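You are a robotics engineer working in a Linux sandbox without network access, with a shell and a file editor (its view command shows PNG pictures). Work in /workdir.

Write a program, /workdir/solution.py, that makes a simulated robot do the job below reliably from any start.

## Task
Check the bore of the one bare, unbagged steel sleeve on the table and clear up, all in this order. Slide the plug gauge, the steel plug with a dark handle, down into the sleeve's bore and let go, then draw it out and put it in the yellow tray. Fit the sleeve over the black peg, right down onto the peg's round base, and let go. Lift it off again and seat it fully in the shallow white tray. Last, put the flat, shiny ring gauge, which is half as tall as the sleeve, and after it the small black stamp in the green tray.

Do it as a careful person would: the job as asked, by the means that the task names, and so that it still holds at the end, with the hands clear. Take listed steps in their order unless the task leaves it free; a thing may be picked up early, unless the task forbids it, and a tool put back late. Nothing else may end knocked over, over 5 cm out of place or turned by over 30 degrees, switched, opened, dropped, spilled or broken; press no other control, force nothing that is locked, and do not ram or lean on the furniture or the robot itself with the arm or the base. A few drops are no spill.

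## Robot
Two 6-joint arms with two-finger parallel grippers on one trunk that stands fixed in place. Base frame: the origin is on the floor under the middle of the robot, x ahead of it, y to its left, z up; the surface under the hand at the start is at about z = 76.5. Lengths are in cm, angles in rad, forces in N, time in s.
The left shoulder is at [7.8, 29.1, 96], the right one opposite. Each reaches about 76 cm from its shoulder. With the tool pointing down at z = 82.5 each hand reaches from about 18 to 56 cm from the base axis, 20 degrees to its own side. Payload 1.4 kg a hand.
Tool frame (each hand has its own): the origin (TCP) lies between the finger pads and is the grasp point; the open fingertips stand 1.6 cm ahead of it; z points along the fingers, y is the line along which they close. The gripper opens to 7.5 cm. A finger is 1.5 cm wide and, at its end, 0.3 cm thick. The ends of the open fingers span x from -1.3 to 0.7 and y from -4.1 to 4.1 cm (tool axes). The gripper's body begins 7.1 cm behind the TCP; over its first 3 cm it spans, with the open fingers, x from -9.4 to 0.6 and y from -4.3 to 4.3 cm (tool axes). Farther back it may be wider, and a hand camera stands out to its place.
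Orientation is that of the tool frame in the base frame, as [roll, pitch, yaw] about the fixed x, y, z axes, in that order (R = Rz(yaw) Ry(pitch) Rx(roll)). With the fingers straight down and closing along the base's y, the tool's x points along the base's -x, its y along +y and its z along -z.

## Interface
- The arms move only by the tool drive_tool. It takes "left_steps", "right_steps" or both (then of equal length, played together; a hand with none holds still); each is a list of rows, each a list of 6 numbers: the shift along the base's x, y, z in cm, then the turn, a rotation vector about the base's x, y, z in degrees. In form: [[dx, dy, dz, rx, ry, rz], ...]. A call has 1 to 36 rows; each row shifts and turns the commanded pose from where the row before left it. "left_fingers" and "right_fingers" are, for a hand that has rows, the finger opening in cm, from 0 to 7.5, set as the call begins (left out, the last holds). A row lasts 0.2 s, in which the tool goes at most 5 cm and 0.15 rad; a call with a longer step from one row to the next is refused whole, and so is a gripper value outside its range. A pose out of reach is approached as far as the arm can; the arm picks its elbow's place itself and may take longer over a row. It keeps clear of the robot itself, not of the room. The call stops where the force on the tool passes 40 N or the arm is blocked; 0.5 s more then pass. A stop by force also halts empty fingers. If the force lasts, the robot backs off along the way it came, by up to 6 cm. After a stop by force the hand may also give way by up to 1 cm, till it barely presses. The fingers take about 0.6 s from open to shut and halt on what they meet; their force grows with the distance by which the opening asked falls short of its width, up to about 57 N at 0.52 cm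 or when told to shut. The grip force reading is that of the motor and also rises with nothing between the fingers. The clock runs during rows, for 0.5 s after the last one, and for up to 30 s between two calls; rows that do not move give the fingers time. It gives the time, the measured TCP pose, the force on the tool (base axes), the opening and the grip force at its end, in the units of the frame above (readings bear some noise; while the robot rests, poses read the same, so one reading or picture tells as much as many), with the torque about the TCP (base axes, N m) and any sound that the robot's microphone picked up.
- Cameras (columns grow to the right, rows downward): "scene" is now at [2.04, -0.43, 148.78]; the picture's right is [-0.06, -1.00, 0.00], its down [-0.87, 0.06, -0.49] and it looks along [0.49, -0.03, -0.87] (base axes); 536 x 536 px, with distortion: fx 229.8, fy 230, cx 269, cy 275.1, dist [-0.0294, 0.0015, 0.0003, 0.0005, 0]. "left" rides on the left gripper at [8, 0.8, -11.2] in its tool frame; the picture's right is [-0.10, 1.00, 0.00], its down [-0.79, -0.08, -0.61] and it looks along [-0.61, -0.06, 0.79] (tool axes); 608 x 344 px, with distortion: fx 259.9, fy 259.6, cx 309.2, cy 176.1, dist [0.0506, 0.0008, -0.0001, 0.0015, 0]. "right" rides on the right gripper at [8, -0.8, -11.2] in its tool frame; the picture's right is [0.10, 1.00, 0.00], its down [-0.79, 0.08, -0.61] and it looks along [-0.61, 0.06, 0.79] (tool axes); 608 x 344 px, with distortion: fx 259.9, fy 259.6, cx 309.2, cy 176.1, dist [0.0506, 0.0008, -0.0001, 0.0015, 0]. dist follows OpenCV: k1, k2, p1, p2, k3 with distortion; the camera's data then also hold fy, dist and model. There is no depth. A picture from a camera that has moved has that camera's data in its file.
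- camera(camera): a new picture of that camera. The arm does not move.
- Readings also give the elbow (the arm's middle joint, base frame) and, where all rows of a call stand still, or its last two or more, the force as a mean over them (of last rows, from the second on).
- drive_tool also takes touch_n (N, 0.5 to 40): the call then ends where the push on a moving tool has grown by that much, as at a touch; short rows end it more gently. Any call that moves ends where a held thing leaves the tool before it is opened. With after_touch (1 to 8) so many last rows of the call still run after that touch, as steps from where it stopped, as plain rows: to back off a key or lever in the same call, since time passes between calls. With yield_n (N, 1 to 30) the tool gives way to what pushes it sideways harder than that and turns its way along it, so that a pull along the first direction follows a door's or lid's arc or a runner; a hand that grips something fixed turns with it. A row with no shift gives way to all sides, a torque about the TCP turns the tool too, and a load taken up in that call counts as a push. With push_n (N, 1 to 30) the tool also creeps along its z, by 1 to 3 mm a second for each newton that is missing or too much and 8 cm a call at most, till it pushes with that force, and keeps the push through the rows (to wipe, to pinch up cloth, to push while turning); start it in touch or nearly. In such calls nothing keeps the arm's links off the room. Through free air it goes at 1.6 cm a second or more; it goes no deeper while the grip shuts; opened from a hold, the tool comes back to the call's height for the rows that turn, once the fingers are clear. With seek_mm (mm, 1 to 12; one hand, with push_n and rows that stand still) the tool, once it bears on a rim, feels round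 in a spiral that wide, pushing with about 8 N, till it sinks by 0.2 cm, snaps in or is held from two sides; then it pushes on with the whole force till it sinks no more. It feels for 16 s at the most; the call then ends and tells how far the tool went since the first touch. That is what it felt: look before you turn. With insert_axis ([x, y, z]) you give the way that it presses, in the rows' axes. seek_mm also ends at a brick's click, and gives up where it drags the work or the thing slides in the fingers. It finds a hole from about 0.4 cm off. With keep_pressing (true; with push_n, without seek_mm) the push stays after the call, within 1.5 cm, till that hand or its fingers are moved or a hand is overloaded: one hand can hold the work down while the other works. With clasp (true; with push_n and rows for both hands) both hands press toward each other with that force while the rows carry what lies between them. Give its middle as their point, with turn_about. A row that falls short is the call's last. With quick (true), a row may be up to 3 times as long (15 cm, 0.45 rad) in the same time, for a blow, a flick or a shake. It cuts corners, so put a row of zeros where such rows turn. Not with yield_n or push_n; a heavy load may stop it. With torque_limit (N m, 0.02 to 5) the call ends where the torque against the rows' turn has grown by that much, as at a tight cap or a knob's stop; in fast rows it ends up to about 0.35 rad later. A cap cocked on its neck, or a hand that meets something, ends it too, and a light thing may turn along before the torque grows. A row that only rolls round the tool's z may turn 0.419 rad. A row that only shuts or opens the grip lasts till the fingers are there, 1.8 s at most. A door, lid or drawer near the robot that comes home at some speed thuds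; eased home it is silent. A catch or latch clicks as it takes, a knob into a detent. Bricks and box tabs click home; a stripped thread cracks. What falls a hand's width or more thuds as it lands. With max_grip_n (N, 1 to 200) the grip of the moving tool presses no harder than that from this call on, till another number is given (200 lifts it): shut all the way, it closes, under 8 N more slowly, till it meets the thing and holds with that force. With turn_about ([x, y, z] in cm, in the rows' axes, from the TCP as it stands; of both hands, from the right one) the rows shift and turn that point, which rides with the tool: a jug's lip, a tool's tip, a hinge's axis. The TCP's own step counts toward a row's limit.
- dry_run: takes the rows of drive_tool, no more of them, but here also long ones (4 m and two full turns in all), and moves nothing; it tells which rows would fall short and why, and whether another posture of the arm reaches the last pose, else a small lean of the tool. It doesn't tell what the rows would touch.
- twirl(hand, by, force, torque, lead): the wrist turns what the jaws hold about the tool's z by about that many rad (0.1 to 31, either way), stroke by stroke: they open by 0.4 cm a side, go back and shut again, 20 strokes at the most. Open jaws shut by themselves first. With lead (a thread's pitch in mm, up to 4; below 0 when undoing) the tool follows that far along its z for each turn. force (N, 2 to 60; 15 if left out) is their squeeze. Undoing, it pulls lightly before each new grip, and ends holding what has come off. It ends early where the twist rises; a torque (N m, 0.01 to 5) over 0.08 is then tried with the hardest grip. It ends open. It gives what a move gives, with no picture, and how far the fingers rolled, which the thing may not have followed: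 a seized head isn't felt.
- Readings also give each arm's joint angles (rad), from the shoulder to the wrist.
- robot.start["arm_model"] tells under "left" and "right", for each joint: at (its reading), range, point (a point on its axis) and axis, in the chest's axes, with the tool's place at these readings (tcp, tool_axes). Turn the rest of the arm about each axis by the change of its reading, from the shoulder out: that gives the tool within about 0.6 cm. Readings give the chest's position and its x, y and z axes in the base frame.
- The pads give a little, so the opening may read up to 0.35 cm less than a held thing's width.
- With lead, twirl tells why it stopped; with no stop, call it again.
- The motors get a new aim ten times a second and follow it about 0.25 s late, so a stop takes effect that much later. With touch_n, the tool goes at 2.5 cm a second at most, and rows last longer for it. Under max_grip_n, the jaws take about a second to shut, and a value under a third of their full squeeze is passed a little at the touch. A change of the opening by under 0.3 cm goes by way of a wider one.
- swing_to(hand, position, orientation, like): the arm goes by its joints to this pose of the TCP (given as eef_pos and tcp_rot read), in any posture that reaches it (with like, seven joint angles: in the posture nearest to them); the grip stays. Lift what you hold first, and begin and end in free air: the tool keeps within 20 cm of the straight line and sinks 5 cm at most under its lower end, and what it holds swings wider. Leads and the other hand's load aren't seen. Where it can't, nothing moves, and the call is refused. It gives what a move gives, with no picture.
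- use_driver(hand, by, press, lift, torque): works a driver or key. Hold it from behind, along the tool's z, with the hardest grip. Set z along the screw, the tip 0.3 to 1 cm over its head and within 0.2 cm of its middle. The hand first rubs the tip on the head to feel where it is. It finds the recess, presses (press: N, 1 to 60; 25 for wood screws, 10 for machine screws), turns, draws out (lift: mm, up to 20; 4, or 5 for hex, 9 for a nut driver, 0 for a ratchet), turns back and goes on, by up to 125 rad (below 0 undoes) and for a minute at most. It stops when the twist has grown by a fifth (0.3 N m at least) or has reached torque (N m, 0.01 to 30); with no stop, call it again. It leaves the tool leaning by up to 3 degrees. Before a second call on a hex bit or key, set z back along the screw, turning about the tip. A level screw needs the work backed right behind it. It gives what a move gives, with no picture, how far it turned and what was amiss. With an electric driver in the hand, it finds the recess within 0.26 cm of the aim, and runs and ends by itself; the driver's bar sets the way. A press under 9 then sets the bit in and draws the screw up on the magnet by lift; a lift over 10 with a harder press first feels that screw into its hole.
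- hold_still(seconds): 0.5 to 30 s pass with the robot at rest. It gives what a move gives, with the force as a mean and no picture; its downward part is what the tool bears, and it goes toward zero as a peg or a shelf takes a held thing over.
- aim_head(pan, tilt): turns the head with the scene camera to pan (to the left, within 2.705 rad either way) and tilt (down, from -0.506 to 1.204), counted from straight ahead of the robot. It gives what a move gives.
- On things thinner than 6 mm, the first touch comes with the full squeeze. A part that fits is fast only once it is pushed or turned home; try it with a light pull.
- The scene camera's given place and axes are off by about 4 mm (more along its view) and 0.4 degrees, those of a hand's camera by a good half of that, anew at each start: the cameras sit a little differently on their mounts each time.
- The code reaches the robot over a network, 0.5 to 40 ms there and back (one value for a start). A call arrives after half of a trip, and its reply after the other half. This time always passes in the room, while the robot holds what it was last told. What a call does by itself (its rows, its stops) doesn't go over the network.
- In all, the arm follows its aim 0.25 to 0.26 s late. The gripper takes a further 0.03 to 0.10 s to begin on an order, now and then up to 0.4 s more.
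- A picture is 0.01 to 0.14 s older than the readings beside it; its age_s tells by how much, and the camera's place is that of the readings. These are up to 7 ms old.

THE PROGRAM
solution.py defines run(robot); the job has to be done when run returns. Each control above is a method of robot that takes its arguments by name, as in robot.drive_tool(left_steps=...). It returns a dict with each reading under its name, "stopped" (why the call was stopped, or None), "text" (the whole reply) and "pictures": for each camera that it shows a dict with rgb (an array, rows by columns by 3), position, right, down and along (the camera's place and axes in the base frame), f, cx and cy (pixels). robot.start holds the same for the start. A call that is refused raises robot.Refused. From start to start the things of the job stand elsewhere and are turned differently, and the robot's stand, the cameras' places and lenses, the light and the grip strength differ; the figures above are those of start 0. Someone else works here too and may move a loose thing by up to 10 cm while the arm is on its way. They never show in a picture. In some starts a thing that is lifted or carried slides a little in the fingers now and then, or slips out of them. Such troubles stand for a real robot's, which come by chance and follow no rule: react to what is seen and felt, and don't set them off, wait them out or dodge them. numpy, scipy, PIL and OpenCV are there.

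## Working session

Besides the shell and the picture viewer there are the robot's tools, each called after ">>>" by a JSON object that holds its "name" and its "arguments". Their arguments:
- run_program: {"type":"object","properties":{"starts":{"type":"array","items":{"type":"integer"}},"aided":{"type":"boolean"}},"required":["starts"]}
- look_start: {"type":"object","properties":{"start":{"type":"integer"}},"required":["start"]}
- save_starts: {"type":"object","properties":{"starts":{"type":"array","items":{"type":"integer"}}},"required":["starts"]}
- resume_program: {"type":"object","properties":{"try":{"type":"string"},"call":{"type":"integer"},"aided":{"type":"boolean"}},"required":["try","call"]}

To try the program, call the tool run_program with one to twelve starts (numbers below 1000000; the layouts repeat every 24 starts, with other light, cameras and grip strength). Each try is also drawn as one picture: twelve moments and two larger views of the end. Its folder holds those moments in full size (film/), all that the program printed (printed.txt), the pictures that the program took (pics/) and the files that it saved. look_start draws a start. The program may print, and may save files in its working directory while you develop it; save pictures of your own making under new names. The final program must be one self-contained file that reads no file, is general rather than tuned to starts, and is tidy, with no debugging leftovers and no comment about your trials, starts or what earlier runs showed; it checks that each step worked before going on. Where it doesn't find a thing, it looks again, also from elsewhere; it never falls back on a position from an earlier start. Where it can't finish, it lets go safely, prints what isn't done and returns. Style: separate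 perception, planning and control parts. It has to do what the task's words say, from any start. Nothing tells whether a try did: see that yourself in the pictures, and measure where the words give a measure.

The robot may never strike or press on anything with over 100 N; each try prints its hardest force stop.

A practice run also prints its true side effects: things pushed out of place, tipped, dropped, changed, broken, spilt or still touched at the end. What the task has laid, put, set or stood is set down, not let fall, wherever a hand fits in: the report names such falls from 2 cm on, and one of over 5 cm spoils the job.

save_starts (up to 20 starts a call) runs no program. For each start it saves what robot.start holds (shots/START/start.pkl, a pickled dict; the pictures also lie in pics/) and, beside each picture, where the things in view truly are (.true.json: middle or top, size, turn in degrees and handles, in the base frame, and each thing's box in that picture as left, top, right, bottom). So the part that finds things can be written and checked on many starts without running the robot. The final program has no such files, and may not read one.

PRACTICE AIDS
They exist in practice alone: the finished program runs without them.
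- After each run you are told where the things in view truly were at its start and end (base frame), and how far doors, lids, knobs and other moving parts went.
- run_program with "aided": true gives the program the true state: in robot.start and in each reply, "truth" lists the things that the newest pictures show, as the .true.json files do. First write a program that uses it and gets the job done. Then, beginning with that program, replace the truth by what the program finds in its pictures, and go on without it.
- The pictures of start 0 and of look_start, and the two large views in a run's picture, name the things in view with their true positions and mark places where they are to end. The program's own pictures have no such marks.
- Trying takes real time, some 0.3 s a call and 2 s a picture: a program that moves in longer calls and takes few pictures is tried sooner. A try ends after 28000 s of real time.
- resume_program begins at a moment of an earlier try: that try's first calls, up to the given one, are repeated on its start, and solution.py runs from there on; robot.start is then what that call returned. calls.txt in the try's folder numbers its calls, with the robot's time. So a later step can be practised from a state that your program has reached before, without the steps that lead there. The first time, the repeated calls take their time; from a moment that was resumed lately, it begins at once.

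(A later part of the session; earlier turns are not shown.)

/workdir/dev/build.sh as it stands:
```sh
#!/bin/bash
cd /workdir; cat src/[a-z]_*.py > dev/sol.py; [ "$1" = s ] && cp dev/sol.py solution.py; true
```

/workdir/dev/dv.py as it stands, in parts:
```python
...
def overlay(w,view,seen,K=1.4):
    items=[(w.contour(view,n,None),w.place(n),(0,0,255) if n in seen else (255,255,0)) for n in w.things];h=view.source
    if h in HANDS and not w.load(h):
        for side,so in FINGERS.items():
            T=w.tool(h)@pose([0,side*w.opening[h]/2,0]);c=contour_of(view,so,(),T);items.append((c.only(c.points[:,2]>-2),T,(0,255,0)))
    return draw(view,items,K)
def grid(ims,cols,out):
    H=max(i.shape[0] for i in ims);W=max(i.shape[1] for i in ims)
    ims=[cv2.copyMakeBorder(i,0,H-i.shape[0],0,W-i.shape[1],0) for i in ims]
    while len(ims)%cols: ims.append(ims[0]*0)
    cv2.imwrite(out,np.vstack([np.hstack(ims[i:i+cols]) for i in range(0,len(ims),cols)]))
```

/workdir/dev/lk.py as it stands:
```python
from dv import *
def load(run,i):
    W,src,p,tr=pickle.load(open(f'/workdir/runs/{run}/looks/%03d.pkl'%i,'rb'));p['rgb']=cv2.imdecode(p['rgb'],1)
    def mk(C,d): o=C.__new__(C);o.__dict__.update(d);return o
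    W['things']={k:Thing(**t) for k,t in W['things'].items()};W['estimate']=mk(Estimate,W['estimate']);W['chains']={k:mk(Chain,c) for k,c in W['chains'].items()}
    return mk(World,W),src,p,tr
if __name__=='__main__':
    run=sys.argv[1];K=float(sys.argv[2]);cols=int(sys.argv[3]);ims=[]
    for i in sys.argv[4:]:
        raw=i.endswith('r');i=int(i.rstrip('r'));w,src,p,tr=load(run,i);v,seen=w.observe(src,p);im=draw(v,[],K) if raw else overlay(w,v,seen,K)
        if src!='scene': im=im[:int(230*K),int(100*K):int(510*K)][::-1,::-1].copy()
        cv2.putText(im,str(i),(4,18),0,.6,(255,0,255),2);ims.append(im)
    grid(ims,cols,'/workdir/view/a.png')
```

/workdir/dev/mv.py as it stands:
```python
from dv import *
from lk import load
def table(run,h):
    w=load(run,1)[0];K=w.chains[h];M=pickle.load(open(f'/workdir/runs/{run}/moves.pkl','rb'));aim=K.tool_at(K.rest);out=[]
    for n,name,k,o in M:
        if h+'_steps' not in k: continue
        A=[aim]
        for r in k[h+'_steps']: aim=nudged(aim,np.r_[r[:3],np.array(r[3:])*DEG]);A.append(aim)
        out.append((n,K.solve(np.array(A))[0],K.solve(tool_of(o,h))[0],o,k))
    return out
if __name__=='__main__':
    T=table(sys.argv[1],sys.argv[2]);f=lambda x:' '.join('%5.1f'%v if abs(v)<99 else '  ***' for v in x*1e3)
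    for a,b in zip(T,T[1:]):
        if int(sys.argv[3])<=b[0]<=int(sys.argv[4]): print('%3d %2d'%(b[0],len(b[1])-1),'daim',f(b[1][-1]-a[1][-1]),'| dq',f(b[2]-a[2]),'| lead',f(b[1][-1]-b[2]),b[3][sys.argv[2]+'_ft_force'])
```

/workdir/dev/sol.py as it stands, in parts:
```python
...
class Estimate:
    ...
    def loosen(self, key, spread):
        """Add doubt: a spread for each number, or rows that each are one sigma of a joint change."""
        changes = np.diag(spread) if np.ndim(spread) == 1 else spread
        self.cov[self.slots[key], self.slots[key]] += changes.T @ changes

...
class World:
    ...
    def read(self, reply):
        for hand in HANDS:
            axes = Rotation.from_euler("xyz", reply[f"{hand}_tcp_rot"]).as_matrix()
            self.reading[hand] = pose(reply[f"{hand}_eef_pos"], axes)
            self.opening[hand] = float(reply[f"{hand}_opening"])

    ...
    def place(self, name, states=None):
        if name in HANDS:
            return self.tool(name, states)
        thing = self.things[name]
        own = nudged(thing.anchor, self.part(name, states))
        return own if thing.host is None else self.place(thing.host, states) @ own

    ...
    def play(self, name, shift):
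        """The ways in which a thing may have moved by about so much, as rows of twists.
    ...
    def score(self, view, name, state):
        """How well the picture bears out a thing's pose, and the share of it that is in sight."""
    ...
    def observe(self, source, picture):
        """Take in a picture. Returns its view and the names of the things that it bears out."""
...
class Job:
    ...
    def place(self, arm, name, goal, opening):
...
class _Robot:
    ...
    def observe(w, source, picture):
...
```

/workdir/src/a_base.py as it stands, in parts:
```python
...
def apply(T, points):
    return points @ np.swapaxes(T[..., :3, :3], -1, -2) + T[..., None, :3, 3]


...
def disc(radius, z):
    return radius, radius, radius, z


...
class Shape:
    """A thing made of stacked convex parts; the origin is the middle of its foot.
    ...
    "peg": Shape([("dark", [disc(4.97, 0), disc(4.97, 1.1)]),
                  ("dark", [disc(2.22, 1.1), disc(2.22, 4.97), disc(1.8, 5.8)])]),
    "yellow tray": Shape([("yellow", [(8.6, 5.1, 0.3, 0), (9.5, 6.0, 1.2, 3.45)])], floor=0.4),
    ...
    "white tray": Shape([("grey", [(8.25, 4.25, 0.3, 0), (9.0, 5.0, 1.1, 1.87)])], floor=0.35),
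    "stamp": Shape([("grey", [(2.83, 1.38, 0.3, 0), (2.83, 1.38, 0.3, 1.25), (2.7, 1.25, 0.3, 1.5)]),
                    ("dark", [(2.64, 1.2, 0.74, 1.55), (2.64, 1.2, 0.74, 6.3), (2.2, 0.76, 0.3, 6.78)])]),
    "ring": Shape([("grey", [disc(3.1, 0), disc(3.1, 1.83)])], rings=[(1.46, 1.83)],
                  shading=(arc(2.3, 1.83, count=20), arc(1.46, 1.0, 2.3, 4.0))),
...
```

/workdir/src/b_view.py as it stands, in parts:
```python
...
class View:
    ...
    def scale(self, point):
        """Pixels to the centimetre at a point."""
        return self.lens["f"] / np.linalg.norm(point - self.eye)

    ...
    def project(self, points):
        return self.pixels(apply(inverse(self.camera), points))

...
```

View /workdir/view/a.png

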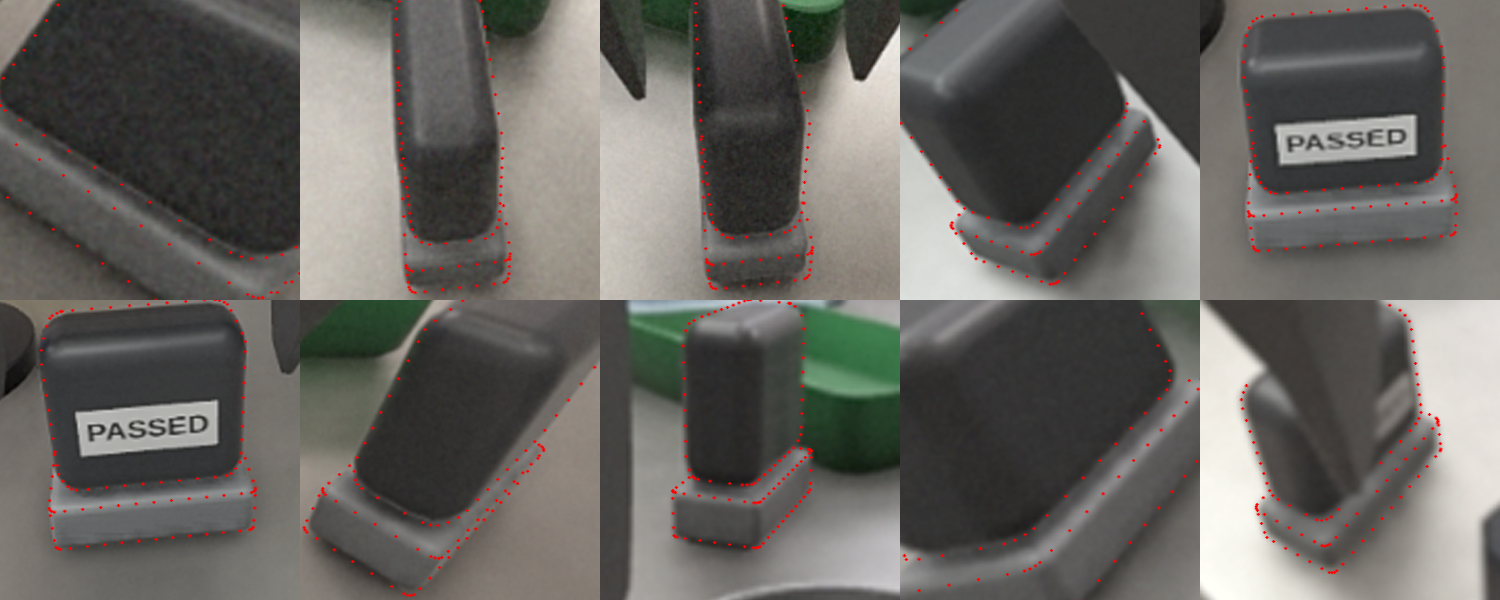

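```bash
cd /workdir; awk -F'[][]' '$2>=13 && $2<=30' runs/009_start3/dev.txt | sed -E 's/ (peg|yel|gre|whi|sta|rin)\?? [0-9.\/-]+(\[[^]]*\])?//g' | cut -c1-170;  OMP_NUM_THREADS=1 python dev/mv.py 009_start3 right 19 29 | cut -c1-170; grep -h "reach .* in [34]" runs/009*/dev.txt | wc -l;  grep -h "reach " runs/009*/dev.txt | wc -l; OMP_NUM_THREADS=1 python dev/lk.py 009_start3 1.3 3 7 8 9
```

```text
[13] lift [-0.04 -0.01  2.9  -0.    0.01 -0.  ] [4.37]
[14] lift [-0.03 -0.06  5.42  0.    0.   -0.  ] [4.43]
[15] look 5 right d0.14/0.5 sle 0.67/1.0[-0.4 0.2 0.0] plu 0.58/0.6[-0.3 0.2 0.1 t0/0] slip 0.43/0.58
[17] look 6 right d0.18/0.2 sle 0.51/0.6[-0.4 0.2 -0.0] plu 0.39/0.6[-0.4 0.3 -0.0 t1/0] slip 0.31/0.39
[19]   reach 0.69->0.10 (tol 0.10) in 2
[20] look 7 right d0.08/0.2 sle 0.56/0.6[-0.4 0.2 -0.0] plu 0.39/0.6[-0.3 0.3 -0.1 t1/0] slip 0.25/0.40
[21]   reach 0.17->0.05 (tol 0.10) in 1
[22] look 8 right d0.11/0.2 sle 0.56/0.6[-0.4 0.2 -0.0] plu 0.36/0.6[-0.3 0.3 -0.0 t1/0] slip 0.18/0.37
[24]   reach 0.82->0.07 (tol 0.10) in 2
[25] look 9 right d0.11/0.0 sle 0.58/0.6[-0.4 0.2 -0.0] plu 0.42/0.4[-0.3 0.3 0.0 t1/0] slip 0.23/0.43
[26] down 1.98 [-0.09 -0.24 -1.97 -0.01  0.01 -0.  ]
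[27] wiggle 2.01 [-0.07 -0.18 -2.01 -0.01  0.    0.  ]
[28] look 10 right d0.17/0.1 sle 0.61/0.7[-0.4 0.2 -0.0] plu 0.47/0.4[-0.3 0.2 0.0 t1/1] slip 0.20/0.48
[29] wiggle 2.16 [ 0.03 -0.2  -2.16 -0.01  0.01  0.  ]
[30] look 11 right d0.11/0.1 sle 0.62/0.7[-0.4 0.2 -0.0] plu 0.49/0.4[-0.4 0.3 0.0 t1/1] slip 0.50/0.50
 19  2 daim   1.8   0.8 -18.5   4.3  -1.0   2.9 | dq  -0.1   1.4  -3.4  -5.0  -1.9  -1.1 | lead  -1.0  -6.0 -23.1  19.9  -5.4  -3.6 [-1.7, -1.3, -4.1]
 21  2 daim  -4.7 -32.1  20.9 -11.3   3.9   4.6 | dq  -2.0  -3.0   7.3  -5.3   1.1   1.0 | lead  -3.8 -35.0  -9.5  13.9  -2.6  -0.1 [3.7, 4.3, -4.5]
 23  4 daim  -2.1  44.1  33.4 -51.3   2.0   2.2 | dq  -0.7  19.5  29.3 -46.8   0.1   1.3 | lead  -5.2 -10.4  -5.3   9.4  -0.6   0.8 [0.5, 1.6, -3.3]
 24  2 daim  -0.7 -28.9   0.8  -0.9   0.0  -3.0 | dq  -1.2  -2.5   1.8  -1.2  -1.2  -3.2 | lead  -4.6 -36.8  -6.4   9.7   0.6   1.0 [2.2, 3.0, -5.6]
 26 13 daim   1.8  69.6  54.2 -95.4  -0.6   3.8 | dq   0.4   3.4  21.7 -41.2  -1.4   2.4 | lead  -3.2  29.4  26.2 -44.4   1.4   2.5 [1.7, 3.8, 8.3]
 27 25 daim   0.8   4.1 -27.4  38.2   2.3  -7.2 | dq  -2.1   3.5  -6.4   9.6  -1.7   4.9 | lead  -0.3  30.0   5.2 -15.8   5.4  -9.6 [-1.6, -0.6, 4.2]
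 29 25 daim   0.3   4.6  -8.2   5.9  -1.8   0.4 | dq   4.3  -0.7   2.6  -3.9   2.3   2.3 | lead  -4.3  35.3  -5.6  -6.0   1.4 -11.5 [-6.2, -5.3, 3.6]
28
142
```

View /workdir/view/a.png

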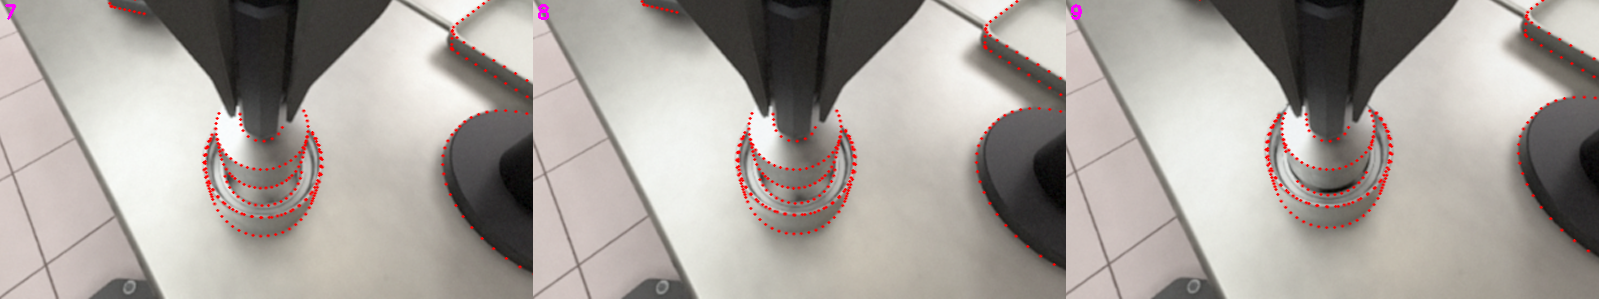

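```bash
cd /workdir; python - <<'E'
p='/workdir/src/a_base.py';s=open(p).read()
a=s.index('    "stamp": Shape(');b=s.index('    "ring": Shape(')
s=s[:a]+'''    "stamp": Shape([("grey", [(2.88, 1.38, 0.2, 0.35), (2.88, 1.38, 0.2, 1.78)]),
                    ("dark", [(2.42, 1.0, 0.38, 2.1), (2.58, 1.17, 0.55, 2.5), (2.58, 1.17, 0.55, 6.25),
                              (2.42, 1.0, 0.38, 6.63), (2.14, 0.73, 0.11, 6.8)])]),
'''+s[b:]
s=s.replace('''("dark", [disc(2.22, 1.1), disc(2.22, 4.97), disc(1.8, 5.8)])''','''("grey", [disc(2.24, 1.15), disc(2.24, 4.97), disc(1.8, 5.8)])''')
open(p,'w').write(s)
E
dev/build.sh; cat > dev/t7.py <<'E'
from lk import *
import glob
ims=[]
for run,i in [('009_start4',40),('009_start4',25),('009_start0',24),('009_start2',27),('009_start3',25),('009_start6',2)]:
    w,src,p,tr=load(run,i);w.things['peg'].missing=False;w.estimate.loosen('peg',w.play('peg',.3));v,seen=w.observe(src,p);print(run,i,w.score(v,'peg',None))
    u=v.project(apply(w.place('peg'),np.array([[0,0,2.5]])))[0];K=400/(13*v.scale(w.place('peg')[:3,3]));im=overlay(w,v,seen,K);X,Y=(u*K).astype(int);im=cv2.copyMakeBorder(im,400,400,400,400,0);ims.append(im[Y+200:Y+600,X+200:X+600][::-1,::-1])
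grid(ims,3,'view/a.png')
E
OMP_NUM_THREADS=1 python dev/t7.py
```

```text
009_start4 40 (np.float64(0.5143636570539296), np.float64(0.27752976190476186))
009_start4 25 (np.float64(0.4897503415588291), np.float64(0.9090909090909087))
009_start0 24 (np.float64(0.5077338954981636), np.float64(0.19767441860465115))
009_start2 27 (np.float64(0.590026026321036), np.float64(0.46347192858820746))
009_start3 25 (np.float64(0.5214880035043081), np.float64(0.6372093023255816))
009_start6 2 (np.float64(0.5899334707596452), np.float64(0.9999999999999999))
```

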